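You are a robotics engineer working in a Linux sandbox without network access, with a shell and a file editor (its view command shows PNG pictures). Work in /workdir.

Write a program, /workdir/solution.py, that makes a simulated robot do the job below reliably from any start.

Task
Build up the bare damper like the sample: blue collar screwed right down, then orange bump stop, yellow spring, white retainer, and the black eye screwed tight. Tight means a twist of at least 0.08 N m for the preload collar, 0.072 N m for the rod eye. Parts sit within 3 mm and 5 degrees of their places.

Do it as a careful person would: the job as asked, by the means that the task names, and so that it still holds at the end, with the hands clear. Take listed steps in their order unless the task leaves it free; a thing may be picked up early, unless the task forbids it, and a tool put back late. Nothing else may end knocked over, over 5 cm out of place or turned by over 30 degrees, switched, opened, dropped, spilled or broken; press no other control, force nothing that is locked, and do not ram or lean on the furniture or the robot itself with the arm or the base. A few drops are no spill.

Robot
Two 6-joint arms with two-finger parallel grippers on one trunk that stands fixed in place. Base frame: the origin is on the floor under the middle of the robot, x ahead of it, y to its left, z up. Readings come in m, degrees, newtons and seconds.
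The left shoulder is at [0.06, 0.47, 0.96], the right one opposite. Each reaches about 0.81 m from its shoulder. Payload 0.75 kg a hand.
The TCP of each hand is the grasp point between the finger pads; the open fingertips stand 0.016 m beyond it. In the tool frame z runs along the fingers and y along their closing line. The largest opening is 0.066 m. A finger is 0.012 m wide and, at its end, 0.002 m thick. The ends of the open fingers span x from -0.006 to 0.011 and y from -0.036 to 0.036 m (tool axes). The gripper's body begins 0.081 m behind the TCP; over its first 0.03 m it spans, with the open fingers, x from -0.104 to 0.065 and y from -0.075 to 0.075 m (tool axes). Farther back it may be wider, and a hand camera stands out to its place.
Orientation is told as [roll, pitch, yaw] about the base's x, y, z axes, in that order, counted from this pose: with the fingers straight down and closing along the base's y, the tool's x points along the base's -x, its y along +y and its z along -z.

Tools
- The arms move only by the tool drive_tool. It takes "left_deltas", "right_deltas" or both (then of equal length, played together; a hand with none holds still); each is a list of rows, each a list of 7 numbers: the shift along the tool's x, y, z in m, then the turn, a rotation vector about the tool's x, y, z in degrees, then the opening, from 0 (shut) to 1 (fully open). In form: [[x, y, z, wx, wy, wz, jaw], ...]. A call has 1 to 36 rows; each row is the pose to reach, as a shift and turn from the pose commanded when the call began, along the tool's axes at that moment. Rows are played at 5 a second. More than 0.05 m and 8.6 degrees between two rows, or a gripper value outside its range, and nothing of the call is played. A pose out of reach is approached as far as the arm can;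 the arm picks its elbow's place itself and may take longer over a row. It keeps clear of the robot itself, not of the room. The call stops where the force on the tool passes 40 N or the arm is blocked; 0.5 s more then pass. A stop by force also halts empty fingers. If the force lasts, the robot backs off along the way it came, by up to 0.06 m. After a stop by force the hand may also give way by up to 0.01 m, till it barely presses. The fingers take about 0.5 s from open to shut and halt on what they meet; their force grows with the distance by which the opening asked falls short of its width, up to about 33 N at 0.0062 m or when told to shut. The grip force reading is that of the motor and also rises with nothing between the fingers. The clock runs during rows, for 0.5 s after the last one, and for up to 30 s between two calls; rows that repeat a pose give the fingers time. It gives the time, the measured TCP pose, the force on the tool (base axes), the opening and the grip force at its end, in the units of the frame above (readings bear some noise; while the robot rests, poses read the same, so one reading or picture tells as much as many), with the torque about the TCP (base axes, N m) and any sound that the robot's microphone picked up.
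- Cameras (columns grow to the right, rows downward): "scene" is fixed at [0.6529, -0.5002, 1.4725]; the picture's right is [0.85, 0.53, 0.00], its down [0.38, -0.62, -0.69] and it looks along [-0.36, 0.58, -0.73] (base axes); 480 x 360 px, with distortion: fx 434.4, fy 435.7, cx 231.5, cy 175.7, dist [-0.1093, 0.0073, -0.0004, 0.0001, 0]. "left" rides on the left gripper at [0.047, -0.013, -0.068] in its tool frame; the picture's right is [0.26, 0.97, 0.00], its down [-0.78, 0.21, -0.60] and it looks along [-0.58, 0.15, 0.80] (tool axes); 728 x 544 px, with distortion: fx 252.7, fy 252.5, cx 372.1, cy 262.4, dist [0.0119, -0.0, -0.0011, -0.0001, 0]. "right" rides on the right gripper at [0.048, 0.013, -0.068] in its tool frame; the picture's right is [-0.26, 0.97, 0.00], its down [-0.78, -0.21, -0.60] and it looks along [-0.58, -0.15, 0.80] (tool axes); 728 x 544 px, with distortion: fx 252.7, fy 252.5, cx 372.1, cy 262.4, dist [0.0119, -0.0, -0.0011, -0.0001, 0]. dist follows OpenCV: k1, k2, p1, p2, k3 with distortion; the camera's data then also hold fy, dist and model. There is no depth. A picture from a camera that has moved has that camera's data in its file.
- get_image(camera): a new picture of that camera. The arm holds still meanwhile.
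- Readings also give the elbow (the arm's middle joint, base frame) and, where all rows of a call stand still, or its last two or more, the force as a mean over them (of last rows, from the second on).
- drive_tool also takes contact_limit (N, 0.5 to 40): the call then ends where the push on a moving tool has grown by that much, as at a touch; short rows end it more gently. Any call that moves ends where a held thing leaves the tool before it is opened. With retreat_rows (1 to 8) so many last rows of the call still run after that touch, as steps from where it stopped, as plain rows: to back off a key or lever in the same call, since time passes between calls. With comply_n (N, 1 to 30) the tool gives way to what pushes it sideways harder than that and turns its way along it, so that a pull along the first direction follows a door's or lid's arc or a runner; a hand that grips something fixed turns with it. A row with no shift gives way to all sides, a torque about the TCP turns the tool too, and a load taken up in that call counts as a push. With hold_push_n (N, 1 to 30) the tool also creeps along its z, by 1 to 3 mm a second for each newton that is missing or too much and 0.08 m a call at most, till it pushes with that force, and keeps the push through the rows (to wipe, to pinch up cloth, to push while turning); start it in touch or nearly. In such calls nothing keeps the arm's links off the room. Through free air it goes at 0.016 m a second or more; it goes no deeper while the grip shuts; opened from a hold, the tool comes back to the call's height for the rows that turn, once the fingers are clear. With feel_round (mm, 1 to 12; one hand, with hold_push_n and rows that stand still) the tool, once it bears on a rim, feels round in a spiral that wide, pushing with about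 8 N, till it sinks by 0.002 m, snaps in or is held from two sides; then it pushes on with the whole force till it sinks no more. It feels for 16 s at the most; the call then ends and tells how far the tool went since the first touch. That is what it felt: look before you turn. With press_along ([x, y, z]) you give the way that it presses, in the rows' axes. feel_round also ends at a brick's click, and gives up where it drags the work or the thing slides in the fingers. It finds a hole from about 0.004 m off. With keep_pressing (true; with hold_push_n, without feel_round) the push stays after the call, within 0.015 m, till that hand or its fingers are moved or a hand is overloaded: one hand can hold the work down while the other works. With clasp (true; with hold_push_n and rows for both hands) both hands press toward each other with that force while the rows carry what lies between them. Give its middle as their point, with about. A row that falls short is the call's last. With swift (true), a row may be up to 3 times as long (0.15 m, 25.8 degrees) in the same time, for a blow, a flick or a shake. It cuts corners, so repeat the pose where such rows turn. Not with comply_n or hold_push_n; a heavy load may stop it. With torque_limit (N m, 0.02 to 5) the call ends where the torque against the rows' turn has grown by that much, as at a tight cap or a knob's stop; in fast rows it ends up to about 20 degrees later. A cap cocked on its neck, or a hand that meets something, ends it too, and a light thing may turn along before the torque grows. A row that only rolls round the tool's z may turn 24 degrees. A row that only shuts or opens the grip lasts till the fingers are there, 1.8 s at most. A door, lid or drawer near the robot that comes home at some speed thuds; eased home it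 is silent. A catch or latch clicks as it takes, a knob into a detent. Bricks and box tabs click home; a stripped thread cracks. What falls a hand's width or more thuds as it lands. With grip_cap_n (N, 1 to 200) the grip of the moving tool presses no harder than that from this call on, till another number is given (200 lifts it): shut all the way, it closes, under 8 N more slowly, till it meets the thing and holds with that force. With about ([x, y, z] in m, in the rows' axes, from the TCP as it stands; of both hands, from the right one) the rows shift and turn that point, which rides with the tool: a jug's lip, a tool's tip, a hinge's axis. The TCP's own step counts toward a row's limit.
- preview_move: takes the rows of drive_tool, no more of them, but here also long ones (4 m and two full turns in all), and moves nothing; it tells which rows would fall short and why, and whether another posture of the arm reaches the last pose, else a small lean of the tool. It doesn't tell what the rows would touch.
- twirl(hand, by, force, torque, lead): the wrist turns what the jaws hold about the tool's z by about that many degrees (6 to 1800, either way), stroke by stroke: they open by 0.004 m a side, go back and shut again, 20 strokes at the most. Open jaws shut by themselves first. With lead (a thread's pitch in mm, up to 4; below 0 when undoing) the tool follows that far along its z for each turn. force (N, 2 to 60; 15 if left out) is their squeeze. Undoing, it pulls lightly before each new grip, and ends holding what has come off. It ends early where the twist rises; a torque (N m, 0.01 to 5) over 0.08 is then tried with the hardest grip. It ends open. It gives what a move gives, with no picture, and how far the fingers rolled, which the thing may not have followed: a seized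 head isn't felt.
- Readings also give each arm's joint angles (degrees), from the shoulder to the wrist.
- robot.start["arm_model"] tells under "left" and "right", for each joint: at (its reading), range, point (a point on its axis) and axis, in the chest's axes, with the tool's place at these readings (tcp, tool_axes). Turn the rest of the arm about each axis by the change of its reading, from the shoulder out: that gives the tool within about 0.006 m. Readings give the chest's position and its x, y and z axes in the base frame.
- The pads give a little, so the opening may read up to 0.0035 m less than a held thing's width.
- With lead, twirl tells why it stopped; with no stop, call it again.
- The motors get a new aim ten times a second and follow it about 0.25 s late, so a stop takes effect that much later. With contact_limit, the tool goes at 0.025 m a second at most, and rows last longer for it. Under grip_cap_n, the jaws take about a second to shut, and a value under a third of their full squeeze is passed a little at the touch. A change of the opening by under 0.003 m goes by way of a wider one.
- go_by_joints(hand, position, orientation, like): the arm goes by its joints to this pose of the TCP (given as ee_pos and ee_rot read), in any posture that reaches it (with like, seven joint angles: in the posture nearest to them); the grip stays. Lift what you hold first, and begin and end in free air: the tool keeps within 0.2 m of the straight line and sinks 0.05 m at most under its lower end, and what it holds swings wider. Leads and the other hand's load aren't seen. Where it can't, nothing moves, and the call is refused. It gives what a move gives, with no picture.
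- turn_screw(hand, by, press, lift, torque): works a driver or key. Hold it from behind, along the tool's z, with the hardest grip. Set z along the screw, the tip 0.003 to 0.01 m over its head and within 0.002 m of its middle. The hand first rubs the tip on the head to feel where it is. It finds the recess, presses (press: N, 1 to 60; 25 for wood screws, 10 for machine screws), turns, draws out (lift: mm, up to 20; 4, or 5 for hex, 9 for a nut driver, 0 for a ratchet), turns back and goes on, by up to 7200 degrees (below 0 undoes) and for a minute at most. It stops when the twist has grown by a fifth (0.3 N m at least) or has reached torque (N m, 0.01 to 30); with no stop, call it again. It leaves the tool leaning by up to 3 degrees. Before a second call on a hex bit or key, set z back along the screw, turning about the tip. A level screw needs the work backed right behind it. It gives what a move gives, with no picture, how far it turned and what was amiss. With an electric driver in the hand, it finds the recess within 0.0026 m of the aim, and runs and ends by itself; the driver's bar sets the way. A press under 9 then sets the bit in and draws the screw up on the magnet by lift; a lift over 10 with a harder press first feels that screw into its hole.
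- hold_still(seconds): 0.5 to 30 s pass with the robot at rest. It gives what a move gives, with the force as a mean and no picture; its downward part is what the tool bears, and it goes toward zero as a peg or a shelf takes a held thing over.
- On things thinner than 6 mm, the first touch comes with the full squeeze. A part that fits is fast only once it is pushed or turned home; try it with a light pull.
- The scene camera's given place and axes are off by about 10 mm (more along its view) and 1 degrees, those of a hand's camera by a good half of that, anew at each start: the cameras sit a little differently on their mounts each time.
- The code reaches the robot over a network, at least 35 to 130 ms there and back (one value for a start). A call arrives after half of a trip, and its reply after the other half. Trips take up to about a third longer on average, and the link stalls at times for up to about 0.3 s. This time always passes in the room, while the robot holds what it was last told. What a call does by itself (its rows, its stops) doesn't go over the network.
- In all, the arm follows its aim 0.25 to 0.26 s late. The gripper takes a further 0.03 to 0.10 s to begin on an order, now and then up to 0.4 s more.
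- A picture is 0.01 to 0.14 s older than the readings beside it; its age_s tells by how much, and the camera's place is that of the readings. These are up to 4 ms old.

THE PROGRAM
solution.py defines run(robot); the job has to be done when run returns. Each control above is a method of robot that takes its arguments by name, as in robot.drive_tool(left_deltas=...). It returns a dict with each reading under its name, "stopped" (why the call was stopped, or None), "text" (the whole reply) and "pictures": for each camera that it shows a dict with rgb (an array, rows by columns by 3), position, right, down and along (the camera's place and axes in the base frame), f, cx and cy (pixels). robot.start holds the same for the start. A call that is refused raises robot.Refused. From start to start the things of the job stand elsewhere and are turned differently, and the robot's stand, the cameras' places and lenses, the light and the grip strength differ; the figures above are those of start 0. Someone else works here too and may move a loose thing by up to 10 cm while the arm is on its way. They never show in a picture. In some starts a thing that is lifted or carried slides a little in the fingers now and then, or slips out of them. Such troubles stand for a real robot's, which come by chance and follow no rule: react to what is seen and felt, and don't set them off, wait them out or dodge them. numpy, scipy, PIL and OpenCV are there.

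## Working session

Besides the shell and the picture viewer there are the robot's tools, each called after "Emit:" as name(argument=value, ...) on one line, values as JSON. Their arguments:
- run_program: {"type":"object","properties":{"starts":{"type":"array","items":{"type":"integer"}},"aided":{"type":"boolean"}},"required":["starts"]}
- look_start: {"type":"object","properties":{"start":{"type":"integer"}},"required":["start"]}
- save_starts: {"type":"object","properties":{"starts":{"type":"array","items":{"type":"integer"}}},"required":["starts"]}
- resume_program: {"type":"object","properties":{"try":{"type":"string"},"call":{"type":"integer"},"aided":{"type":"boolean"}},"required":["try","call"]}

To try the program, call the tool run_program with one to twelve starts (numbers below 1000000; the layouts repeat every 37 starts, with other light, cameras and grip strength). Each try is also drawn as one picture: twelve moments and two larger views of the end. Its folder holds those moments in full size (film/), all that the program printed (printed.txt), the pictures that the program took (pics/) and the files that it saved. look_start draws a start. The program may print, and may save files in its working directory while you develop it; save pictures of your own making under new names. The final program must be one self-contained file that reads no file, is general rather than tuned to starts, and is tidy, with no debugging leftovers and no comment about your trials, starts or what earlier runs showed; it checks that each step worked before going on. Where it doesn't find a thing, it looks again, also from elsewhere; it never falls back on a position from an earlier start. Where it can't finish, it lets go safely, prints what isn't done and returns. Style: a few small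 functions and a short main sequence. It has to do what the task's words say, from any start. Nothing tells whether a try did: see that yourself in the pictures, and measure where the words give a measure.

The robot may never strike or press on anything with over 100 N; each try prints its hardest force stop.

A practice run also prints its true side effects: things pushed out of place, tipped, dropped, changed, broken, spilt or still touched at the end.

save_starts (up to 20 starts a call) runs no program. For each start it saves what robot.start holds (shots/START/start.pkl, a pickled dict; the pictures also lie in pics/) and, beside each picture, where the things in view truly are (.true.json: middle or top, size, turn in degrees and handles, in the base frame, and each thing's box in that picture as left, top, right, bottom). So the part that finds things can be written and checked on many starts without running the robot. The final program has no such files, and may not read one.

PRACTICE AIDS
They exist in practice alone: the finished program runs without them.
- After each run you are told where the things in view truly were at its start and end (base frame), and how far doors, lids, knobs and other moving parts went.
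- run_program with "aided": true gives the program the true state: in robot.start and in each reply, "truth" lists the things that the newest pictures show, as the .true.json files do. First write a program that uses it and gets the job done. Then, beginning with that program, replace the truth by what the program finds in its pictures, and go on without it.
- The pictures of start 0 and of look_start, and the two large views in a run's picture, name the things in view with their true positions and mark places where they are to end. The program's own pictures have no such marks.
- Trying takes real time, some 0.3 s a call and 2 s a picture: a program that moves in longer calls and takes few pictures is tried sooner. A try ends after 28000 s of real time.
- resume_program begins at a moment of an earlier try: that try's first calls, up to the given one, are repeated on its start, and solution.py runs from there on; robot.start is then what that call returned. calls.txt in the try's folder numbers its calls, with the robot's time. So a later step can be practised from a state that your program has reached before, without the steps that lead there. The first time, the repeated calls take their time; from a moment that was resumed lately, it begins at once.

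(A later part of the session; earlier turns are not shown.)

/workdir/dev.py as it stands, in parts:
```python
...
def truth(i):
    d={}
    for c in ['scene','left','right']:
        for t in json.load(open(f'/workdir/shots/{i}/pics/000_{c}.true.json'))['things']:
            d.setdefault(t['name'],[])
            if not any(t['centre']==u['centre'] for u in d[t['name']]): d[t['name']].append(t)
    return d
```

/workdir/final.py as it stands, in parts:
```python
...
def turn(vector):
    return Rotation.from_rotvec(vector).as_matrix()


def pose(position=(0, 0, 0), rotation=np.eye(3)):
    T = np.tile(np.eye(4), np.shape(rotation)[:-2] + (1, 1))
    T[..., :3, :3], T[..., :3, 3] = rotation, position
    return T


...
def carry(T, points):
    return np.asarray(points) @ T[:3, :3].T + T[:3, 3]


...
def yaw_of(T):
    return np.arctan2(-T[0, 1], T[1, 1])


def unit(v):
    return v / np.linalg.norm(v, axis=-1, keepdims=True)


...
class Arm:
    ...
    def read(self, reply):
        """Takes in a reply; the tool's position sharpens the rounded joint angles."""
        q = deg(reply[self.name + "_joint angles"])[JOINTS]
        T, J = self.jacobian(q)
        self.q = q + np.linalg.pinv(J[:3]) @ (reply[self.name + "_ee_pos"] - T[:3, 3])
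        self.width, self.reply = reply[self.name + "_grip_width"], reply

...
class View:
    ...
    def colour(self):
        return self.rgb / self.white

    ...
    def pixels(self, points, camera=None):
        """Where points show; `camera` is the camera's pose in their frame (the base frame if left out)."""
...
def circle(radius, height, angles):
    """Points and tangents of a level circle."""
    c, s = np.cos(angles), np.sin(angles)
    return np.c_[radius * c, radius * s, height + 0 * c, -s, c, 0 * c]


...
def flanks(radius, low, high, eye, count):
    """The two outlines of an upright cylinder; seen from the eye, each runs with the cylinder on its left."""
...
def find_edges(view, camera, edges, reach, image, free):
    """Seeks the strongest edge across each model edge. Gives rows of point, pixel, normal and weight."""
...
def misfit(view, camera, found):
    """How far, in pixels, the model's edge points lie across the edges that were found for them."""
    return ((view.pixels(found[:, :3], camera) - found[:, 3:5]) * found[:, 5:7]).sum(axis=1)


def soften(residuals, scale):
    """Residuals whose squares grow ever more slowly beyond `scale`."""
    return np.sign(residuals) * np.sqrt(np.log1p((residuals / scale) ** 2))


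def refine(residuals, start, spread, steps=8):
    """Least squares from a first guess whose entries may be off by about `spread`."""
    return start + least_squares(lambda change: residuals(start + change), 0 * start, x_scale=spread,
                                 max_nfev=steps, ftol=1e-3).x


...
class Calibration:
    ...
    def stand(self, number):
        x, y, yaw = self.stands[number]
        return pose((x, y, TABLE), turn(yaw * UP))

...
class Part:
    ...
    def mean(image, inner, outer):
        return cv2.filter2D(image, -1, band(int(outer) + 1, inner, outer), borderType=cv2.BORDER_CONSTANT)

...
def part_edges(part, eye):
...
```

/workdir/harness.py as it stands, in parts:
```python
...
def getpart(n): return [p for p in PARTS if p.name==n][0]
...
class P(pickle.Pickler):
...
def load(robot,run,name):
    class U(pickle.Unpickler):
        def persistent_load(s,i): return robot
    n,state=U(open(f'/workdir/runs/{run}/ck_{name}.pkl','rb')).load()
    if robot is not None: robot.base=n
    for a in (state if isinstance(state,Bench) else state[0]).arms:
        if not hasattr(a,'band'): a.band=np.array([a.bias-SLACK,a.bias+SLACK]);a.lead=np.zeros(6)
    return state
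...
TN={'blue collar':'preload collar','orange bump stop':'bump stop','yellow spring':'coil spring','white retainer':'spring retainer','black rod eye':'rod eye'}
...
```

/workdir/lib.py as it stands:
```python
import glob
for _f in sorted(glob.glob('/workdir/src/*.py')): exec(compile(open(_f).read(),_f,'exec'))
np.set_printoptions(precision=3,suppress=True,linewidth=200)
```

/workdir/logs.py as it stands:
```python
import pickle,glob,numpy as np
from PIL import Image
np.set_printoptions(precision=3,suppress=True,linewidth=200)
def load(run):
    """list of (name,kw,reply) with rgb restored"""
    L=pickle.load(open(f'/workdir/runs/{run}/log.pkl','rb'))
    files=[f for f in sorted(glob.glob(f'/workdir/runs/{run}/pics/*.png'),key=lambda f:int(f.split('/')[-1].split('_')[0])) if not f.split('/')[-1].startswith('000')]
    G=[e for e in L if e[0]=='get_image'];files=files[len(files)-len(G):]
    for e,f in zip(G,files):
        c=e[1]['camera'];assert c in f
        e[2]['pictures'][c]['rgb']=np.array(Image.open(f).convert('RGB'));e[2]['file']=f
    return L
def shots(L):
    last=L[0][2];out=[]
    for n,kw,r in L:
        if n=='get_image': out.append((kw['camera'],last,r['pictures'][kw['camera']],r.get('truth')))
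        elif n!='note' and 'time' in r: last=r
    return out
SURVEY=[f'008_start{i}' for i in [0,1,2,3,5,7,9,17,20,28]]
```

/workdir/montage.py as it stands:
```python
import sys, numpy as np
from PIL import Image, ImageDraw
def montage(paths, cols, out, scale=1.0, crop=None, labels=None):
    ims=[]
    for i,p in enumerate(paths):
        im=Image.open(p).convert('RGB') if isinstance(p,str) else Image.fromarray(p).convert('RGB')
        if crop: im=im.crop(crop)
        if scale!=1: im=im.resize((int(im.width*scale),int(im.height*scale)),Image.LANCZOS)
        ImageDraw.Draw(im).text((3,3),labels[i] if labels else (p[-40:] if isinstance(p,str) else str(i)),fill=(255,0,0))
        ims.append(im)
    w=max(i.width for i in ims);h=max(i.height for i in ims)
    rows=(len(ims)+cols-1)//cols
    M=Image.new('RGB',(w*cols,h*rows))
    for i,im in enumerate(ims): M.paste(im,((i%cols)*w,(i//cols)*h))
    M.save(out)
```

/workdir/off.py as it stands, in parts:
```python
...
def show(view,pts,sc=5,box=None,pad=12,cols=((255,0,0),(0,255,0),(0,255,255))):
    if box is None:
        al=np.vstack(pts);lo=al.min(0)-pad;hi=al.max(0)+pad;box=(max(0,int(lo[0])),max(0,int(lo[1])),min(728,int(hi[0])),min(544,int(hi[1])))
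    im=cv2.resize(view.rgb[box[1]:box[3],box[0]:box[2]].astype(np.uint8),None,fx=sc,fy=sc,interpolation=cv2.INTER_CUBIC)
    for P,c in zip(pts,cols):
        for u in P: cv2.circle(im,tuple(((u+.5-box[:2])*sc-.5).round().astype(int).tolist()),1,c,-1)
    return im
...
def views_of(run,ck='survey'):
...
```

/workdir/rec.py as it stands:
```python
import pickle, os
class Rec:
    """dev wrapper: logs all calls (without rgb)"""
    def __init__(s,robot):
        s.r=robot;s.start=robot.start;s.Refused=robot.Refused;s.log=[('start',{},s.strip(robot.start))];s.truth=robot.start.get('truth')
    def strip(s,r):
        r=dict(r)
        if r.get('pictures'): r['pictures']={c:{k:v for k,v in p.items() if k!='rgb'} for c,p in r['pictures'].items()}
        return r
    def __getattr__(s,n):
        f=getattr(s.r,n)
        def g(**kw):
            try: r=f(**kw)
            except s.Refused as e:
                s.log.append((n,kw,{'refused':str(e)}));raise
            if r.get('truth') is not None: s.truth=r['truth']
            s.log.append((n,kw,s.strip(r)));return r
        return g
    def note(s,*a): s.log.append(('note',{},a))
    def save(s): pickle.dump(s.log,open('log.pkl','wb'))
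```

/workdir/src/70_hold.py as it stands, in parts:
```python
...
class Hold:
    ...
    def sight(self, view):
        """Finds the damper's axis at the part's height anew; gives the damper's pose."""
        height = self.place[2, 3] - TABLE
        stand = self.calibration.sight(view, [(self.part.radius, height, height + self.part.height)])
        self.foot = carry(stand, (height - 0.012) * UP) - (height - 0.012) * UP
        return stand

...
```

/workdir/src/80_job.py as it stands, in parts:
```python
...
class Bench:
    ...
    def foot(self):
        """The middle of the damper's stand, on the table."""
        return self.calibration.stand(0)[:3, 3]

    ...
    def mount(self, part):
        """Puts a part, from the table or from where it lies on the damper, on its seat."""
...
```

View /tmp/v.png

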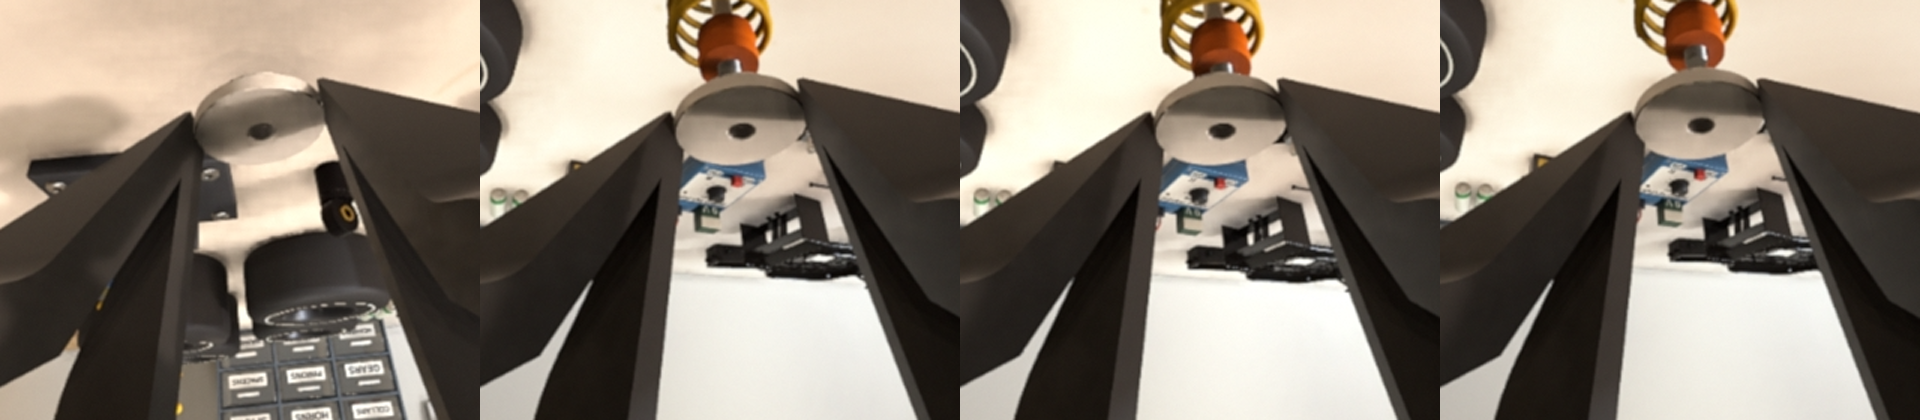

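```bash
cd /workdir; cat > t_rel.py <<'E'
"""part relative to TCP while gripped: prints changes"""
import sys,pickle,numpy as np,glob
for run in sys.argv[1:]:
    L=pickle.load(open(f'runs/{run}/log.pkl','rb'))
    n=0;last=None;t0=None
    for name,kw,r in L[1:]:
        if name=='note': continue
        n+=1
        if name!='drive_tool' or 'time' not in r: continue
        h='left' if 'left_deltas' in kw else 'right'
        shut=kw[h+'_deltas'][-1][6]==0
        if not shut: last=None;continue
        p=np.array(r[h+'_ee_pos'])
        ts=[t for t in r.get('truth',[]) if t['name'] in('preload collar','bump stop','coil spring','spring retainer','rod eye')]
        if last is None:
            if not ts: continue
            t=min(ts,key=lambda t:np.linalg.norm(np.array(t['centre'])+[0,0,.03*(t['name']=='coil spring')]-p-[0,0,-.012]))
            if t['centre'][2]>.79: continue
            last=(t['name'],t['centre'][2]-p[2],p,r['time']);t0=r['time'];print(run,n,t['name'],'grip',r[h+'_grip_width'],r[h+'_gripper_force']);continue
        t=[t for t in ts if t['name']==last[0]]
        if not t: continue
        d=t[0]['centre'][2]-p[2]
        if abs(d-last[1])>.0022: print('     ',n,f"slide {1000*(d-last[1]):.1f} at t+{r['time']-t0:.1f} z {last[2][2]:.3f}->{p[2]:.3f} moved {np.linalg.norm(p-last[2])*1000:.0f} w {r[h+'_grip_width']} tilt {t[0]['tilt']}")
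        last=(last[0],d,p,r['time'])
E
python t_rel.py $(cd runs; ls -d 026_* 025_*) | awk '/grip/{h=$0;c[$3" "$4]++;next}{if(h){print h;h=""};print} END{for(k in c)print k,c[k]}'
```

```text
025_start0 48 preload collar grip 0.0329 32.8
      79 slide 4.3 at t+52.6 z 0.812->0.807 moved 6 w 0.0327 tilt 0
025_start0 216 coil spring grip 0.0287 33.1
      229 slide -4.1 at t+22.1 z 0.915->0.874 moved 41 w 0.0283 tilt 0
025_start0 254 spring retainer grip 0.0313 33.4
      314 slide 2.6 at t+81.6 z 0.891->0.885 moved 6 w 0.0313 tilt 1
025_start0 330 rod eye grip 0.0131 32.8
      347 slide -2.2 at t+22.9 z 0.902->0.904 moved 3 w 0.0129 tilt 0
      348 slide 5.3 at t+28.9 z 0.904->0.899 moved 6 w 0.0128 tilt 0
025_start10 48 preload collar grip 0.033 22.3
      61 slide -3.1 at t+32.5 z 0.807->0.809 moved 3 w 0.0326 tilt 0
025_start10 164 coil spring grip 0.0294 23.0
      165 slide -20.6 at t+2.4 z 0.814->0.845 moved 31 w 0.0292 tilt 0
025_start11 335 spring retainer grip 0.0316 22.5
      348 slide -2.7 at t+20.5 z 0.884->0.884 moved 1 w 0.0316 tilt 0
      349 slide 2.6 at t+22.9 z 0.884->0.882 moved 3 w 0.0316 tilt 0
025_start12 48 preload collar grip 0.0332 33.1
      64 slide 4.5 at t+28.5 z 0.807->0.803 moved 4 w 0.0328 tilt 0
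      65 slide -8.6 at t+33.4 z 0.803->0.811 moved 9 w 0.0321 tilt 0
025_start12 225 spring retainer grip 0.0316 33.3
      229 slide 4.6 at t+7.8 z 0.948->0.941 moved 99 w 0.0316 tilt 0
      244 slide 2.3 at t+28.9 z 0.887->0.885 moved 3 w 0.0311 tilt 1
      245 slide -4.2 at t+31.3 z 0.885->0.885 moved 2 w 0.0311 tilt 0
      246 slide 4.1 at t+33.7 z 0.885->0.880 moved 6 w 0.0311 tilt 0
025_start12 259 rod eye grip 0.0131 32.5
      276 slide 3.7 at t+23.5 z 0.899->0.895 moved 4 w 0.013 tilt 0
      277 slide -8.2 at t+30.4 z 0.895->0.903 moved 9 w 0.0128 tilt 0
025_start4 45 preload collar grip 0.0323 32.3
      58 slide -2.7 at t+24.4 z 0.809->0.812 moved 6 w 0.0328 tilt 0
025_start4 156 bump stop grip 0.0155 33.4
      160 slide 4.3 at t+9.3 z 0.950->0.946 moved 159 w 0.0155 tilt 1
025_start4 246 rod eye grip 0.013 32.7
      249 slide 2.7 at t+4.7 z 0.803->0.944 moved 141 w 0.0131 tilt 0
      261 slide -3.9 at t+22.4 z 0.897->0.900 moved 13 w 0.0131 tilt 2
      262 slide 2.4 at t+28.8 z 0.900->0.897 moved 21 w 0.0131 tilt 1
025_start6 90 preload collar grip 0.0325 32.6
      107 slide 4.9 at t+30.6 z 0.809->0.805 moved 18 w 0.0281 tilt 0
025_start6 238 coil spring grip 0.0287 33.3
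      242 slide -3.5 at t+7.0 z 0.995->0.993 moved 143 w 0.0282 tilt 1
025_start6 276 spring retainer grip 0.0315 32.6
      288 slide 3.0 at t+17.7 z 0.891->0.888 moved 5 w 0.0315 tilt 2
      289 slide -4.5 at t+20.1 z 0.888->0.892 moved 10 w 0.0315 tilt 1
      290 slide 4.8 at t+22.5 z 0.892->0.888 moved 10 w 0.0315 tilt 3
      291 slide -4.7 at t+24.8 z 0.888->0.892 moved 9 w 0.0315 tilt 3
      292 slide 4.8 at t+27.2 z 0.892->0.887 moved 9 w 0.0315 tilt 4
      293 slide -4.7 at t+29.4 z 0.887->0.892 moved 9 w 0.0315 tilt 4
      294 slide 5.0 at t+31.6 z 0.892->0.887 moved 9 w 0.0315 tilt 6
      295 slide -4.6 at t+33.8 z 0.887->0.892 moved 9 w 0.0315 tilt 6
      296 slide 4.8 at t+36.0 z 0.892->0.883 moved 11 w 0.0314 tilt 2
      297 slide -4.7 at t+38.4 z 0.883->0.888 moved 8 w 0.0314 tilt 2
025_start6 318 rod eye grip 0.0134 32.9
      329 slide 6.2 at t+16.4 z 0.901->0.895 moved 7 w 0.0134 tilt 0
      330 slide -8.0 at t+22.4 z 0.895->0.903 moved 10 w 0.0132 tilt 0
025_start7 49 preload collar grip 0.0329 30.9
      66 slide -2.3 at t+28.9 z 0.810->0.814 moved 5 w 0.0329 tilt 0
      67 slide 3.3 at t+35.7 z 0.814->0.806 moved 9 w 0.0329 tilt 0
025_start7 201 coil spring grip 0.0289 31.3
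      220 slide -3.0 at t+28.1 z 0.869->0.865 moved 5 w 0.0284 tilt 1
025_start7 239 spring retainer grip 0.0313 30.9
      252 slide 4.5 at t+19.0 z 0.890->0.883 moved 9 w 0.0305 tilt 1
      253 slide -5.8 at t+21.3 z 0.883->0.886 moved 14 w 0.0305 tilt 2
      254 slide 4.7 at t+23.7 z 0.886->0.882 moved 14 w 0.0305 tilt 1
025_start7 271 rod eye grip 0.0131 31.3
      305 slide -2.7 at t+45.4 z 0.903->0.906 moved 3 w 0.0129 tilt 1
      306 slide 4.4 at t+52.4 z 0.906->0.895 moved 11 w 0.0129 tilt 0
025_start8 45 preload collar grip 0.0329 23.0
      61 slide 3.2 at t+28.0 z 0.811->0.809 moved 6 w 0.0331 tilt 0
025_start8 138 bump stop grip 0.015 22.8
      142 slide -4.8 at t+9.4 z 0.935->0.938 moved 138 w 0.0155 tilt 8
      156 slide 5.6 at t+30.8 z 0.954->0.936 moved 142 w 0.0147 tilt 1
025_start8 205 bump stop grip 0.0148 22.4
      209 slide -5.4 at t+9.7 z 0.941->0.943 moved 146 w 0.0148 tilt 1
026_start10 46 preload collar grip 0.0331 22.3
      60 slide -2.7 at t+28.3 z 0.808->0.810 moved 4 w 0.0331 tilt 0
026_start10 242 coil spring grip 0.0287 22.2
      243 slide -18.5 at t+2.4 z 0.814->0.841 moved 28 w 0.0287 tilt 0
026_start10 454 rod eye grip 0.013 21.9
      473 slide -2.7 at t+28.8 z 0.898->0.901 moved 3 w 0.0131 tilt 0
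026_start13 254 spring retainer grip 0.0311 31.2
      258 slide 2.3 at t+7.4 z 0.945->0.944 moved 213 w 0.0311 tilt 0
      276 slide -2.7 at t+31.3 z 0.885->0.885 moved 4 w 0.0311 tilt 0
      277 slide 3.9 at t+33.7 z 0.885->0.882 moved 5 w 0.0311 tilt 0
026_start14 45 preload collar grip 0.0331 26.2
      49 slide -5.6 at t+9.9 z 0.935->0.940 moved 135 w 0.0331 tilt 0
      57 slide -7.4 at t+28.2 z 0.807->0.813 moved 10 w 0.0331 tilt 0
026_start14 136 bump stop grip 0.0155 25.4
      140 slide -2.9 at t+7.2 z 0.938->0.941 moved 147 w 0.0155 tilt 0
026_start14 214 spring retainer grip 0.0312 26.5
      233 slide 2.8 at t+26.4 z 0.884->0.879 moved 5 w 0.0312 tilt 0
      234 slide -5.7 at t+28.6 z 0.879->0.883 moved 7 w 0.0312 tilt 1
      235 slide 5.6 at t+30.9 z 0.883->0.876 moved 8 w 0.031 tilt 0
026_start14 293 rod eye grip 0.0136 26.2
      312 slide -8.2 at t+33.0 z 0.895->0.903 moved 10 w 0.0135 tilt 0
026_start2 334 spring retainer grip 0.0307 24.0
      385 slide -147.8 at t+67.1 z 0.909->0.923 moved 14 w 0.0 tilt 180
026_start30 45 preload collar grip 0.0319 32.9
      49 slide 5.7 at t+7.6 z 0.949->0.942 moved 193 w 0.0319 tilt 1
026_start30 285 spring retainer grip 0.0314 33.2
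      305 slide 2.3 at t+25.8 z 0.888->0.882 moved 7 w 0.0314 tilt 1
      306 slide -3.0 at t+28.2 z 0.882->0.885 moved 5 w 0.0314 tilt 1
026_start33 181 bump stop grip 0.015 22.1
      208 slide 5.2 at t+39.0 z 0.893->0.862 moved 31 w 0.0149 tilt 1
026_start33 290 spring retainer grip 0.0315 22.0
      310 slide 4.3 at t+27.2 z 0.892->0.887 moved 6 w 0.0311 tilt 6
      311 slide -4.4 at t+29.4 z 0.887->0.888 moved 8 w 0.0311 tilt 4
      312 slide 4.5 at t+31.8 z 0.888->0.883 moved 9 w 0.031 tilt 3
026_start33 326 rod eye grip 0.0132 21.9
      330 slide -4.8 at t+7.5 z 0.945->0.948 moved 147 w 0.0132 tilt 1
026_start4 131 bump stop grip 0.0158 33.6
      135 slide 5.7 at t+9.3 z 0.946->0.941 moved 158 w 0.0158 tilt 1
026_start4 306 coil spring grip 0.0288 32.6
      309 slide -2.4 at t+4.8 z 0.846->0.989 moved 142 w 0.0285 tilt 1
026_start4 345 spring retainer grip 0.0313 33.0
      366 slide 2.5 at t+29.3 z 0.885->0.883 moved 4 w 0.0313 tilt 1
026_start4 382 rod eye grip 0.0129 33.1
      385 slide 2.3 at t+4.8 z 0.801->0.944 moved 143 w 0.0129 tilt 0
      386 slide -2.7 at t+7.8 z 0.944->0.943 moved 224 w 0.0129 tilt 1
026_start6 76 preload collar grip 0.0321 32.4
      80 slide -7.9 at t+9.8 z 0.935->0.942 moved 142 w 0.0321 tilt 1
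      91 slide -2.6 at t+30.3 z 0.813->0.812 moved 6 w 0.0321 tilt 0
026_start6 221 coil spring grip 0.0284 32.7
      224 slide -15.4 at t+4.8 z 0.840->0.986 moved 145 w 0.0283 tilt 3
      229 slide -3.6 at t+12.2 z 1.007->1.005 moved 147 w 0.0283 tilt 3
026_start6 284 coil spring grip 0.0285 32.8
      287 slide -13.7 at t+5.0 z 0.829->0.989 moved 160 w 0.0285 tilt 4
026_start6 383 spring retainer grip 0.0304 32.9
      387 slide 2.6 at t+6.9 z 0.943->0.941 moved 91 w 0.0304 tilt 0
      410 slide 3.1 at t+37.2 z 0.885->0.882 moved 5 w 0.0304 tilt 1
      411 slide -4.3 at t+39.6 z 0.882->0.886 moved 9 w 0.0304 tilt 1
spring retainer 16
preload collar 18
bump stop 18
rod eye 14
coil spring 21
```

```bash
cd /workdir; cat off.py t_sight.py | head -80; cat replay.py | head -60
```

```text
from lib import *
import logs,time,pickle,sys
from montage import montage
class Fake:
    def __init__(s,start): s.start=start
def replay(run):
    L=logs.load(run);R=Fake(L[0][2]);arms=[Arm(R,'right'),Arm(R,'left')];vs=[]
    for h,r,p,t in logs.shots(L):
        a=arms[h=='left'];a.read(r);v=View(a,p);v.truth=t;vs.append(v)
    return L,arms,vs
def u8(im): return (np.clip(im*215,0,255)).astype(np.uint8)
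def show(view,pts,sc=5,box=None,pad=12,cols=((255,0,0),(0,255,0),(0,255,255))):
    if box is None:
        al=np.vstack(pts);lo=al.min(0)-pad;hi=al.max(0)+pad;box=(max(0,int(lo[0])),max(0,int(lo[1])),min(728,int(hi[0])),min(544,int(hi[1])))
    im=cv2.resize(view.rgb[box[1]:box[3],box[0]:box[2]].astype(np.uint8),None,fx=sc,fy=sc,interpolation=cv2.INTER_CUBIC)
    for P,c in zip(pts,cols):
        for u in P: cv2.circle(im,tuple(((u+.5-box[:2])*sc-.5).round().astype(int).tolist()),1,c,-1)
    return im
def pe(e): return f'{np.degrees(e[:6]).round(2)} {(e[6:9]*1000).round(1)} {np.degrees(e[9:]).round(2)}'
def views_of(run,ck='survey'):
    "bench at a checkpoint and all views of the run (calibrated), each with .n (call number), .truth, .file"
    import harness
    b=harness.load(None,run,ck);L=logs.load(run);vs=[];last=L[0][2];n=0
    for name,kw,r in L[1:]:
        if name=='note': continue
        n+=1
        if name=='get_image':
            a=b.arms[kw['camera']=='left'];a.read(last);v=View(a,r['pictures'][kw['camera']]);v.n=n;v.truth={t['name']:t for t in r.get('truth') or []};v.file=r['file'];vs.append(v)
        elif 'time' in r: last=r
    return b,vs
from harness import *
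from off import show
from montage import montage
import logs
b,arm,lean,yaws,held=load(None,'011_start0','hover')
C=b.calibration
def sight(view,k=0,cover=[]):
    stand=C.stand(k);camera=inv(stand)@view.camera
    spread=np.r_[[0.0015]*3,deg([0.3]*3)]
    x=np.zeros(6);free=view.free();lin=view.linear
    for reach in (4,2.5,1.5):
        cam=camera@step(x)
        found=find_edges(view,cam,stand_edges(cam[:3,3],cover),reach,lin,free)
        x=least_squares(lambda x:np.r_[soften(misfit(view,camera@step(x),found),reach/4)*found[:,7],x/spread],x,x_scale=spread,max_nfev=8).x
    return view.camera@inv(camera@step(x)),found,camera@step(x)
ims=[]
for run in ('011_start0','014_start0'):
  L=logs.load(run)
  for h,r,p,t in logs.shots(L)[(run=='011_start0'):][:3]:
    arm.read(r);v=View(arm,p)
    hd=fit_part(COLLAR,[(v,v.mount)],inv(grasp(COLLAR,lean)),IN_HAND,0.005)
    P=inv(C.stand(0))@v.tool@hd
    S,found,cam=sight(v,cover=[(0.017,P[2,3],P[2,3]+0.009)])
    print((carry(S,[0,0,P[2,3]])-carry(C.stand(0),[0,0,P[2,3]]))*1000,len(found),misfit(v,cam,found).std().round(2),'held',gap(hd,inv(grasp(COLLAR,lean)))*1000)
    e=part_edges(COLLAR,(inv(hd)@v.mount)[:3,3])
    ims.append(show(v,[v.pixels(found[:,:3],cam),found[:,3:5],v.pixels(e[:,:3],inv(hd)@v.mount)],sc=3,box=(250,0,440,300)))
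montage(ims[1:5],4,'view/m.png',scale=0.85)
"""python replay.py RUN : runs solution.py against the logged replies of a run (offline debugging)"""
import sys,os,importlib,logs
class End(BaseException): pass
class Replay:
    class Refused(Exception): pass
    def __init__(s,run):
        s.L=[e for e in logs.load(run) if e[0]!='note'];s.start=s.L[0][2];s.i=1
    def __getattr__(s,n):
        def f(**kw):
            if s.i>=len(s.L) or s.L[s.i][0]!=n: raise End(f'log ends/differs at {s.i}: {n}')
            s.i+=1;return s.L[s.i-1][2]
        return f
if __name__=='__main__':
    R=Replay(sys.argv[1]);sys.path.insert(0,'/workdir');os.makedirs('/tmp/rp',exist_ok=True);os.chdir('/tmp/rp')
    import solution
    try: solution.run(R)
    except End as e: print(e)
```

```bash
cd /workdir; cat > t_rel2.py <<'E'
"""relative error part-damper at the looks over the damper"""
from off import *
import harness,glob
from harness import getpart,TN
rows=[]
for run in sys.argv[1:]:
    b,vs=views_of(run);V={v.n:v for v in vs}
    looks=[];f=open(f'runs/{run}/looks.pkl','rb')
    while True:
        try: looks.append(pickle.load(f))
        except EOFError: break
    C=b.calibration;foot=C.stand(0)[:3,3]
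    dam=np.array(vs[-1].truth['preload collar']['centre'] if 'preload collar' in vs[-1].truth else [0,0,0])
    L=logs.load(run);dam=[t for t in L[-1][2]['truth'] if t['name']=='preload collar'] if 'truth' in L[-1][2] else []
    dam=np.array(dam[0]['centre']) if dam else None
    for l in looks:
        part=getpart(l['part']);v=V.get(l['n']);P=l['tool']@l['after']
        if v is None or l['truth'] is None or np.linalg.norm(P[:2,3]-foot[:2])>0.012 or dam is None: continue
        C.covers[0]=[(p.radius,p.seat,p.seat+p.height) for p in PARTS[:PARTS.index(part)]]
        h=P[2,3]-TABLE
        S=C.sight(v,[(part.radius,h,h+part.height)]);ft=carry(S,(h-0.012)*UP)
        yaw=yaw_of(P);R=turn(yaw*UP)
        mid=carry(P,part.height/2*UP)
        e=((mid-ft)-(np.array(l['truth']['centre'])-dam))@R*1000
        ds=(ft-foot)@R*1000
        dh=(gap(l['after'],l['first'])[:3]@l['first'][:3,:3])*1000
        print(run,l['n'],part.name.split()[-1].ljust(8),v.arm.name[0],'err',e[:2].round(1),'sight shift',ds[:2].round(1),'hand shift',dh.round(1),'z',round((mid[2]-l['truth']['centre'][2])*1000,1))
        rows.append((PARTS.index(part),*e[:2],*ds[:2],*dh))
rows=np.array(rows)
for k in range(5):
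    r=rows[rows[:,0]==k];print(PARTS[k].name,len(r),r[:,1:3].mean(0).round(2),r[:,1:3].std(0).round(2),'w/o sight',(r[:,1:3]+r[:,3:5]).std(0).round(2),'w/o hand',(r[:,1:3]-r[:,5:7]).std(0).round(2))
E
time python t_rel2.py $(cd runs; ls -d 026_* 025_*) > /tmp/rel2.txt 2>&1; tail -5 /tmp/rel2.txt; grep -E "stop|retainer|eye" /tmp/rel2.txt | cut -c1-120 | sed 's/_start/_/' | head -90
```

```text
Traceback (most recent call last):
  File "/workdir/t_rel2.py", line 14, in <module>
    L=logs.load(run);dam=[t for t in L[-1][2]['truth'] if t['name']=='preload collar'] if 'truth' in L[-1][2] else []
                                                                                          ^^^^^^^^^^^^^^^^^^^
ValueError: The truth value of an array with more than one element is ambiguous. Use a.any() or a.all()
real	0m2.163s
user	0m1.899s
sys	0m0.191s
```

```bash
cd /workdir; python - <<'E'
s=open('t_rel2.py').read()
a=s.index("    dam=np.array(vs[-1]");b=s.index("    for l in looks:")
s=s[:a]+"""    dam=[v.truth['preload collar']['centre'] for v in vs if 'preload collar' in v.truth and .79<v.truth['preload collar']['centre'][2]<.793]
    dam=np.mean(dam,axis=0) if dam else None
"""+s[b:]
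open('t_rel2.py','w').write(s)
E
time python t_rel2.py $(cd runs; ls -d 026_* 025_*) > /tmp/rel2.txt 2>&1; tail -5 /tmp/rel2.txt; grep -E "stop|retainer|eye" /tmp/rel2.txt | cut -c1-120 | sed 's/_start/_/;s/sight shift/S/;s/hand shift/H/;s/  */ /g' | head -100
```

```text
blue collar 33 [0.1  0.04] [0.82 0.37] w/o sight [0.83 0.68] w/o hand [1.07 0.53]
orange bump stop 18 [ 0.06 -0.05] [0.89 0.45] w/o sight [0.82 0.61] w/o hand [1.08 0.58]
yellow spring 48 [-0.43  0.01] [0.91 0.59] w/o sight [0.98 0.78] w/o hand [0.75 0.56]
white retainer 19 [-0.32 -0.03] [1.55 0.88] w/o sight [1.55 0.75] w/o hand [1.21 0.82]
black rod eye 14 [-0.12 -0.01] [0.64 1.14] w/o sight [0.73 1.01] w/o hand [0.59 0.76]
025_0 189 stop r err [ 1.5 -0.5] S [-0.7 0.1] H [2.1 0.2 0.7] z -1.7
025_0 261 retainer r err [ 2.3 -1.7] S [0.1 0.4] H [ 3.9 -0.5 -2.2] z -2.0
025_0 281 retainer r err [ 2. -2.] S [0.1 0.4] H [ 4. -0.3 -2.3] z -2.7
025_0 302 retainer r err [ 1.7 -1.7] S [0. 0.4] H [ 3.6 -0.2 -2.8] z -2.2
025_0 337 eye r err [-0.2 -0.9] S [-0.2 0.1] H [0.3 0.6 0.1] z -0.2
025_10 141 stop r err [-0.4 0.9] S [-0. 0.2] H [ 0.3 -0.1 0.4] z -0.6
025_11 235 stop l err [-0. -0.3] S [ 1.3 -0.6] H [ 0.5 -0.2 0.6] z -0.7
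025_11 342 retainer r err [0.1 0.1] S [-0.2 -0.5] H [0.4 0.7 0.3] z 0.2
025_11 379 eye l err [ 0.1 -0.2] S [ 1.3 -0.2] H [-0. 0. -0.] z -1.2
025_12 159 stop l err [ 0.8 -0.5] S [0.6 0.3] H [-0. 0.3 0. ] z -1.1
025_12 232 retainer r err [-2.3 0.3] S [ 0.3 -0.8] H [0.7 0.4 0.8] z -0.2
025_12 266 eye r err [-0.8 0.6] S [ 0.4 -0.6] H [0.1 0.5 0. ] z -0.1
025_4 163 stop r err [-0.4 -0.1] S [0.3 0.5] H [0.9 0.2 1. ] z -0.8
025_4 224 retainer r err [-0.5 0. ] S [0.4 0.4] H [-0.2 0.1 -0.3] z -1.4
025_6 219 stop r err [0.1 0.7] S [0.1 0.6] H [ 0.8 -0.1 1. ] z 1.4
025_6 283 retainer r err [-1.1 1.6] S [ 0.1 -0.3] H [-0.3 -0. -0.3] z 1.0
025_6 325 eye r err [0.8 1.4] S [ 0.2 -0.1] H [-0.2 0. -0.2] z 0.5
025_7 161 stop l err [ 0.4 -0.3] S [-0.2 0.1] H [ 0.9 -0.2 1.1] z -1.1
025_7 246 retainer r err [2.2 0.1] S [ 0.2 -0.4] H [ 2.6 -0. -2.2] z -1.2
025_7 278 eye l err [ 1.2 -1.6] S [0.1 0.6] H [ 1.7 -1.3 -1.2] z -2.8
025_7 299 eye l err [ 0.4 -3. ] S [0.1 0.4] H [ 1.1 -2.8 -2.1] z -3.3
025_8 145 stop l err [2.3 0.6] S [-0.3 0.7] H [-0.7 1.2 5.8] z -1.3
025_8 212 stop l err [0.8 0. ] S [-0.4 0.7] H [-0.1 0.3 1.9] z -0.1
025_8 268 retainer r err [ 0. -0.4] S [-0.1 0. ] H [0.3 0.8 0.1] z -0.5
025_8 304 eye l err [-0.4 -0. ] S [-0. 0.5] H [-0.2 -0.3 -0.2] z 0.6
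026_10 149 stop r err [-0.6 -0.3] S [0.1 0.3] H [0.6 0.1 4.2] z -0.1
026_10 392 retainer r err [-0.6 0.1] S [0.4 0.3] H [0.2 0.2 0.2] z -0.8
026_10 464 eye r err [-0.4 0.3] S [0.3 0.3] H [0.1 0.1 0.1] z -0.5
026_13 167 stop r err [-0.2 -0.4] S [-0.2 0.9] H [ 0.3 -0.4 0.4] z -0.8
026_13 264 retainer r err [-0.5 0.3] S [0.4 0.1] H [-0.6 -0.5 -0.6] z -1.1
026_13 310 eye r err [-0.9 1.2] S [0.2 0.3] H [-0.1 -0.5 0. ] z 0.2
026_14 146 stop r err [-0.7 -0.8] S [0.4 0.4] H [ 0.5 -0.6 0.7] z 0.0
026_14 224 retainer r err [-0.4 -0.1] S [0.4 0.3] H [0.1 0. 0.1] z 0.3
026_14 303 eye r err [-0.4 0.3] S [ 0.1 -0.4] H [ 0.1 -0.1 0.1] z 0.2
026_2 182 stop r err [1.1 0.2] S [-0.3 -0.2] H [0.2 0.6 0.1] z -0.9
026_2 263 stop r err [-0.2 0.2] S [-0.4 -0.5] H [0.1 0.8 2.5] z 0.2
026_2 344 retainer r err [-2.7 0.4] S [-0.2 -0.2] H [0.9 1.1 0.8] z 1.1
026_2 362 retainer r err [-2.3 0.5] S [ 0.2 -0.2] H [1.1 1.5 1. ] z 1.4
026_2 379 retainer r err [-2.9 0.7] S [ 0.1 -0.4] H [ 0.2 1.5 -0.1] z 2.5
026_30 174 stop r err [-1.2 0. ] S [0.1 0.4] H [-0. -0.4 0. ] z -0.7
026_30 295 retainer r err [-0.1 0.5] S [0.1 0.2] H [0.1 0.1 0.1] z -0.8
026_30 331 eye r err [-0.5 1.1] S [-0.1 -0.4] H [ 0. -0. 0.1] z -0.7
026_33 191 stop r err [-0.8 -0.2] S [ 0. -0.1] H [0.3 1.2 2.7] z 0.5
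026_33 300 retainer r err [-1.1 -0. ] S [ 0.3 -0.3] H [ 0.2 0.9 -0. ] z -0.3
026_33 336 eye r err [-1.1 0.5] S [ 0.4 -0.2] H [0.1 0.3 0.1] z 0.5
026_4 141 stop r err [-0.5 0.4] S [ 0.4 -0. ] H [ 1. -0. 1.2] z -1.0
026_4 355 retainer r err [ 0.5 -0.1] S [0.4 0. ] H [ 0.2 -0.1 0.2] z -2.5
026_4 392 eye r err [0.1 0. ] S [0.6 0. ] H [-0.1 -0.2 -0.2] z -1.5
026_6 194 stop r err [-0.7 -0.4] S [0.3 0.3] H [-0.1 0.4 1.9] z 1.8
026_6 393 retainer r err [-0.5 0.9] S [0.4 0.1] H [0.5 0.4 0.5] z 1.5
026_6 436 eye r err [0.6 0.3] S [0.4 0.1] H [-0.1 -0.2 -0.1] z 1.5
orange bump stop 18 [ 0.06 -0.05] [0.89 0.45] w/o sight [0.82 0.61] w/o hand [1.08 0.58]
white retainer 19 [-0.32 -0.03] [1.55 0.88] w/o sight [1.55 0.75] w/o hand [1.21 0.82]
black rod eye 14 [-0.12 -0.01] [0.64 1.14] w/o sight [0.73 1.01] w/o hand [0.59 0.76]
real	0m25.041s
user	0m19.966s
sys	0m1.484s
```

```bash
cd /workdir; cat > t_dump.py <<'E'
"""dump the looks over the damper with the true in-hand pose (from truth) to /tmp/inhand.pkl"""
from off import *
import harness,glob
from harness import getpart,TN
out=[]
for run in sys.argv[1:]:
    b,vs=views_of(run);V={v.n:v for v in vs}
    looks=[];f=open(f'runs/{run}/looks.pkl','rb')
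    while True:
        try: looks.append(pickle.load(f))
        except EOFError: break
    C=b.calibration;foot=C.stand(0)[:3,3]
    dam=[v.truth['preload collar']['centre'] for v in vs if 'preload collar' in v.truth and .79<v.truth['preload collar']['centre'][2]<.793]
    dam=np.mean(dam,axis=0) if dam else None
    for l in looks:
        part=getpart(l['part']);v=V.get(l['n']);P=l['tool']@l['after']
        if v is None or l['truth'] is None or dam is None: continue
        true=None
        if np.linalg.norm(P[:2,3]-foot[:2])<0.012:
            C.covers[0]=[(p.radius,p.seat,p.seat+p.height) for p in PARTS[:PARTS.index(part)]]
            h=P[2,3]-TABLE
            S=C.sight(v,[(part.radius,h,h+part.height)]);ft=carry(S,(h-0.012)*UP)-(h-0.012)*UP
            T=P.copy();T[:3,3]=ft+np.array(l['truth']['centre'])-[*dam[:2],TABLE]-P[:3,2]*(0.037 if part is SPRING else part.height/2)
            true=inv(l['tool'])@T
        out.append(dict(l,run=run,view=v,true=true))
with open('/tmp/inhand.pkl','wb') as f:
    class P_(pickle.Pickler):
        def persistent_id(s,o): return None
    pickle.dump(out,f)
print(len(out))
E
python t_dump.py $(cd runs; ls -d 026_* 025_*); cat > t_ret.py <<'E'
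from off import *
import harness
D=[d for d in pickle.load(open('/tmp/inhand.pkl','rb')) if d['part']=='white retainer' and d['true'] is not None]
ims=[]
for d in [D[i] for i in (0,4,7,12,15,17)]:
    v=d['view'];pts=[]
    for S in (d['true'],d['after']):
        cam=inv(S)@v.mount;pts.append(v.pixels(np.r_[part_edges(RETAINER,cam[:3,3])][:,:3],cam))
    c=pts[0].mean(0).astype(int)
    ims.append(show(v,pts,sc=5,box=(c[0]-62,c[1]-45,c[0]+62,c[1]+45)))
montage(ims,3,'/tmp/v.png')
E
python t_ret.py
```

```text
218
```

View /tmp/v.png

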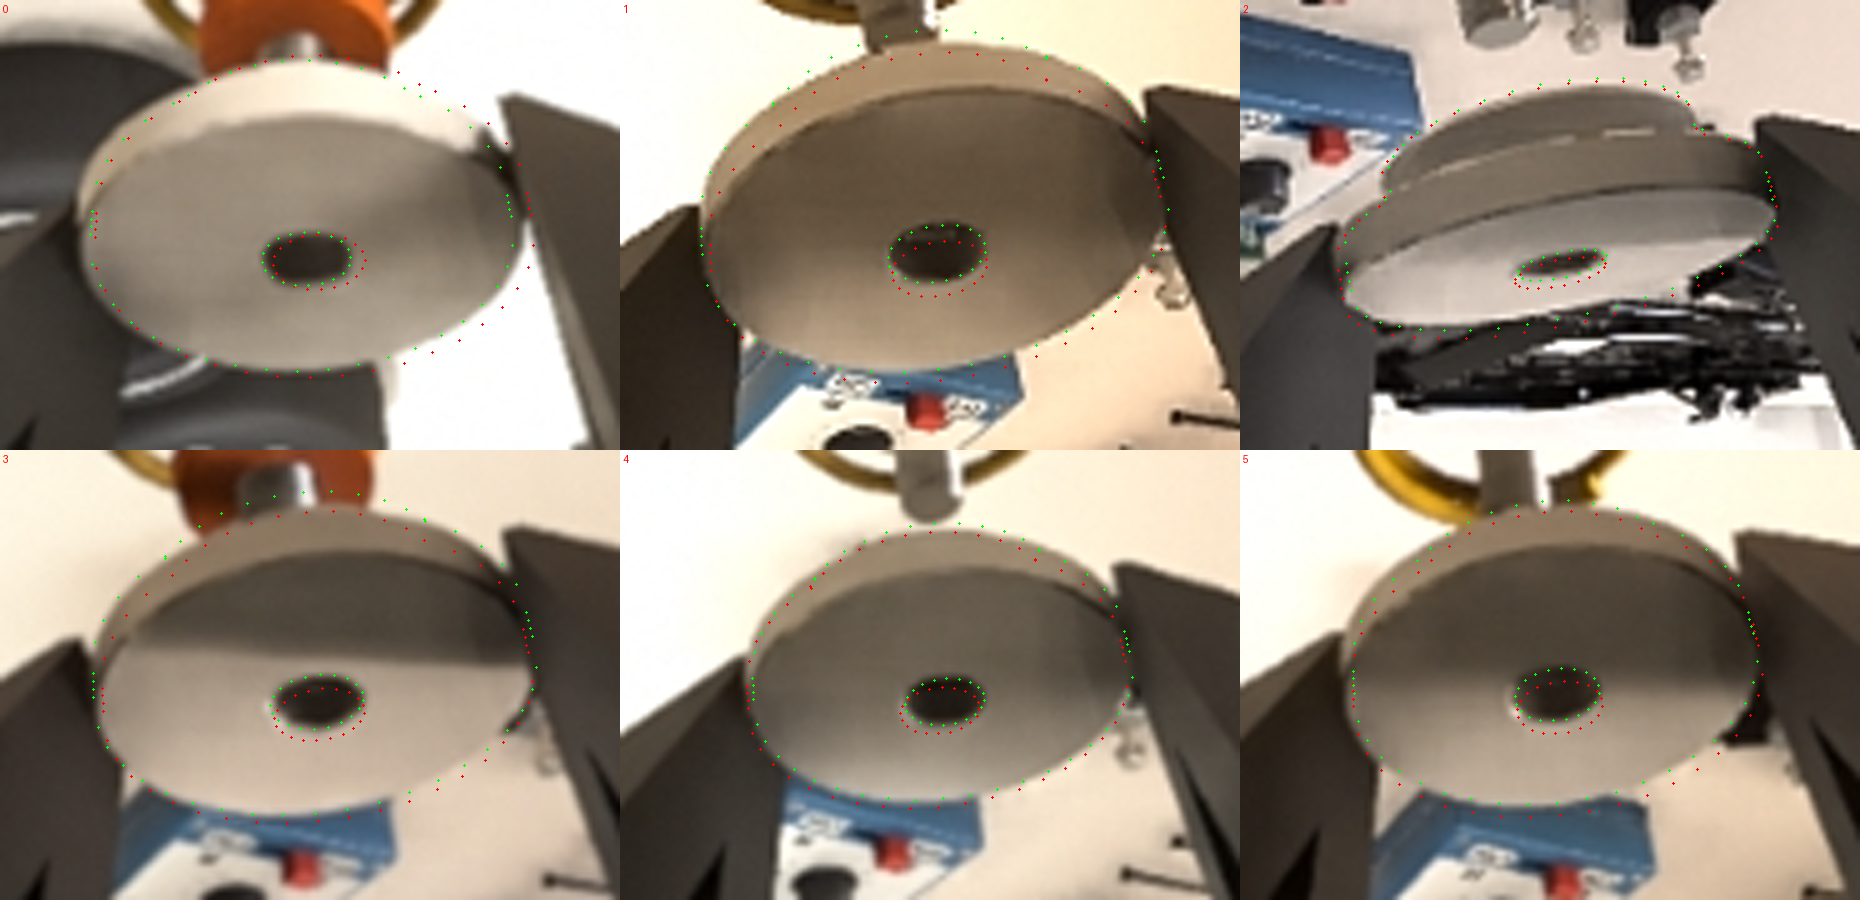

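```bash
cd /workdir; cat > t_ret2.py <<'E'
from off import *
import harness
from harness import getpart
ALL=[d for d in pickle.load(open('/tmp/inhand.pkl','rb')) if d['true'] is not None]
def free2(v):
    mask=np.ones(v.rgb.shape[:2],np.uint8)
    tip=np.array([[x,y,0.0165] for x in(-0.002,0.009) for y in(-0.0005,0.002)])
    far=np.array([[x,y,-0.02] for x in(-0.015,0.02) for y in(0,0.014)])
    for side in(1,-1):
        if side*v.mount[1,3]<v.width/2: continue
        near,back=(v.pixels((p+[0,v.width/2,0])*[1,side,1],v.mount) for p in(tip,far))
        cv2.fillConvexPoly(mask,cv2.convexHull(np.r_[near,near+10*(back-near)].round().astype(np.int32)),0)
    return cv2.erode(mask,np.ones((3,3)))>0
def edges(part,eye,mode):
    r,lo,hi=part.rings[-1 if part is RETAINER else 0]
    f=np.arctan2(eye[1],eye[0])
    e=[flanks(r,lo,hi,eye,4 if part in(RETAINER,) else 10),circle(r,lo,f+np.linspace(-1.3,1.3,16))]
    if part is not EYE: e+=[circle(r,hi,np.arange(48)*np.pi/24),circle(part.bore,part.height,np.arange(16)*np.pi/8)]
    return np.vstack(e)
def fit(part,v,S,ray_s,img,mode,tilt=0.015):
    ray=unit(S[:3,3]-v.mount[:3,3]);x=np.zeros(6);free=free2(v)
    def placed(x): return pose(S[:3,3]+x[:3],turn(x[3:])@S[:3,:3])
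    for reach in(3,2,1.5):
        cam=inv(placed(x))@v.mount
        found=find_edges(v,cam,edges(part,cam[:3,3],mode),reach,img,free)
        x=refine(lambda x:np.r_[soften(misfit(v,inv(placed(x))@v.mount,found),reach/4)*found[:,7],x[:3]/ray_s,x[3:]/tilt],x,np.r_[[.001]*3,[.01]*3])
    return placed(x),found
if __name__=='__main__':
  for name in sys.argv[1:]:
    part=[p for p in PARTS if name in p.name][0]
    D=[d for d in ALL if d['part']==part.name]
    for label,im in(('lin',lambda v:v.linear),('col',lambda v:v.colour.astype(np.float32)),('sqrt',lambda v:np.sqrt(v.colour).astype(np.float32)*1.5)):
        E=[]
        for d in D:
            v=d['view'];S,found=fit(part,v,d['after'],0.002,im(v),0)
            R=d['true'][:3,:3];h=part.height/2*UP
            E.append(np.r_[(carry(d['after'],h)-carry(d['true'],h))@R,(carry(S,h)-carry(d['true'],h))@R]*1000)
        E=np.array(E);print(part.name,label,'old',E[:,:3].mean(0).round(2),E[:,:3].std(0).round(2),'new',E[:,3:].mean(0).round(2),E[:,3:].std(0).round(2))
        if label=='lin': print(np.c_[E[:,0],E[:,3]].T.round(1))
E
python t_ret2.py retainer collar stop eye
```

```text
white retainer lin old [-0.31 -0.03 -0.49] [1.55 0.88 1.28] new [-1.03  0.09 -0.17] [0.63 0.59 0.4 ]
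[[ 2.3  2.   1.7  0.1 -2.3 -0.5 -1.1  2.2  0.1 -0.6 -0.5 -0.4 -2.7 -2.3 -2.9 -0.1 -1.1  0.5 -0.5]
 [-0.4 -0.8 -1.2 -1.3 -1.7 -1.1 -1.3  0.9 -1.4 -1.3 -2.  -0.8 -1.3 -0.8 -0.5 -1.7 -1.  -1.4 -0.6]]
white retainer col old [-0.31 -0.03 -0.49] [1.55 0.88 1.28] new [-0.96  0.02 -0.18] [0.62 0.58 0.38]
white retainer sqrt old [-0.31 -0.03 -0.49] [1.55 0.88 1.28] new [-0.85 -0.07 -0.26] [0.6  0.61 0.37]
blue collar lin old [ 0.11  0.04 -0.6 ] [0.82 0.37 0.61] new [-0.49  0.07 -0.13] [0.42 0.32 0.46]
[[ 0.1  0.4  0.3  0.3 -0.2  0.2 -0.7  0.9  0.4 -0.9 -1.1 -0.2 -0.2  0.6  1.1 -1.  -1.2 -0.2 -0.5 -0.8 -0.9  0.1  0.3  1.6  1.2 -0.2  0.5  0.  -0.2  0.1 -0.6  2.1  2.1]
 [-0.6 -0.4 -0.7  0.1 -0.1 -1.7 -0.6 -0.3 -0.7 -0.7 -0.9 -0.3 -0.1 -0.9 -0.5 -0.7 -0.8 -0.1 -0.5 -1.4 -1.3  0.1 -0.1 -0.  -0.4 -0.9 -0.1 -0.3 -0.6 -0.2 -0.4 -0.1 -0. ]]
blue collar col old [ 0.11  0.04 -0.6 ] [0.82 0.37 0.61] new [-0.14 -0.01 -0.45] [0.46 0.39 0.39]
blue collar sqrt old [ 0.11  0.04 -0.6 ] [0.82 0.37 0.61] new [-0.06 -0.03 -0.54] [0.52 0.42 0.33]
orange bump stop lin old [ 0.06 -0.05 -0.42] [0.89 0.45 0.74] new [ 0.29 -0.08 -0.62] [1.1  0.4  0.59]
[[ 1.5 -0.4 -0.   0.8 -0.4  0.1  0.4  2.3  0.8 -0.6 -0.2 -0.7  1.1 -0.2 -1.2 -0.8 -0.5 -0.7]
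 [ 0.8  0.1  0.8  0.9  0.1  0.1  0.5  2.3  1.2  0.7 -0.1  0.7  0.4  0.2 -3.4 -1.   0.4  0.7]]
orange bump stop col old [ 0.06 -0.05 -0.42] [0.89 0.45 0.74] new [ 0.71 -0.17 -0.91] [0.58 0.41 0.47]
orange bump stop sqrt old [ 0.06 -0.05 -0.42] [0.89 0.45 0.74] new [ 0.94 -0.28 -1.11] [0.79 0.42 0.66]
black rod eye lin old [-0.12 -0.01 -0.49] [0.64 1.14 1.05] new [-0.33  0.02 -0.28] [0.71 1.16 1.2 ]
[[-0.2  0.1 -0.8  0.8  1.2  0.4 -0.4 -0.4 -0.9 -0.4 -0.5 -1.1  0.1  0.6]
 [-0.4  0.1 -0.8 -0.6  1.5  0.6 -0.6 -0.4 -1.3 -0.7 -0.7 -1.2 -0.3  0.2]]
black rod eye col old [-0.12 -0.01 -0.49] [0.64 1.14 1.05] new [ 0.06 -0.03 -0.49] [0.62 1.06 1.03]
black rod eye sqrt old [-0.12 -0.01 -0.49] [0.64 1.14 1.05] new [-0.14 -0.1  -0.18] [1.08 1.05 1.13]
```

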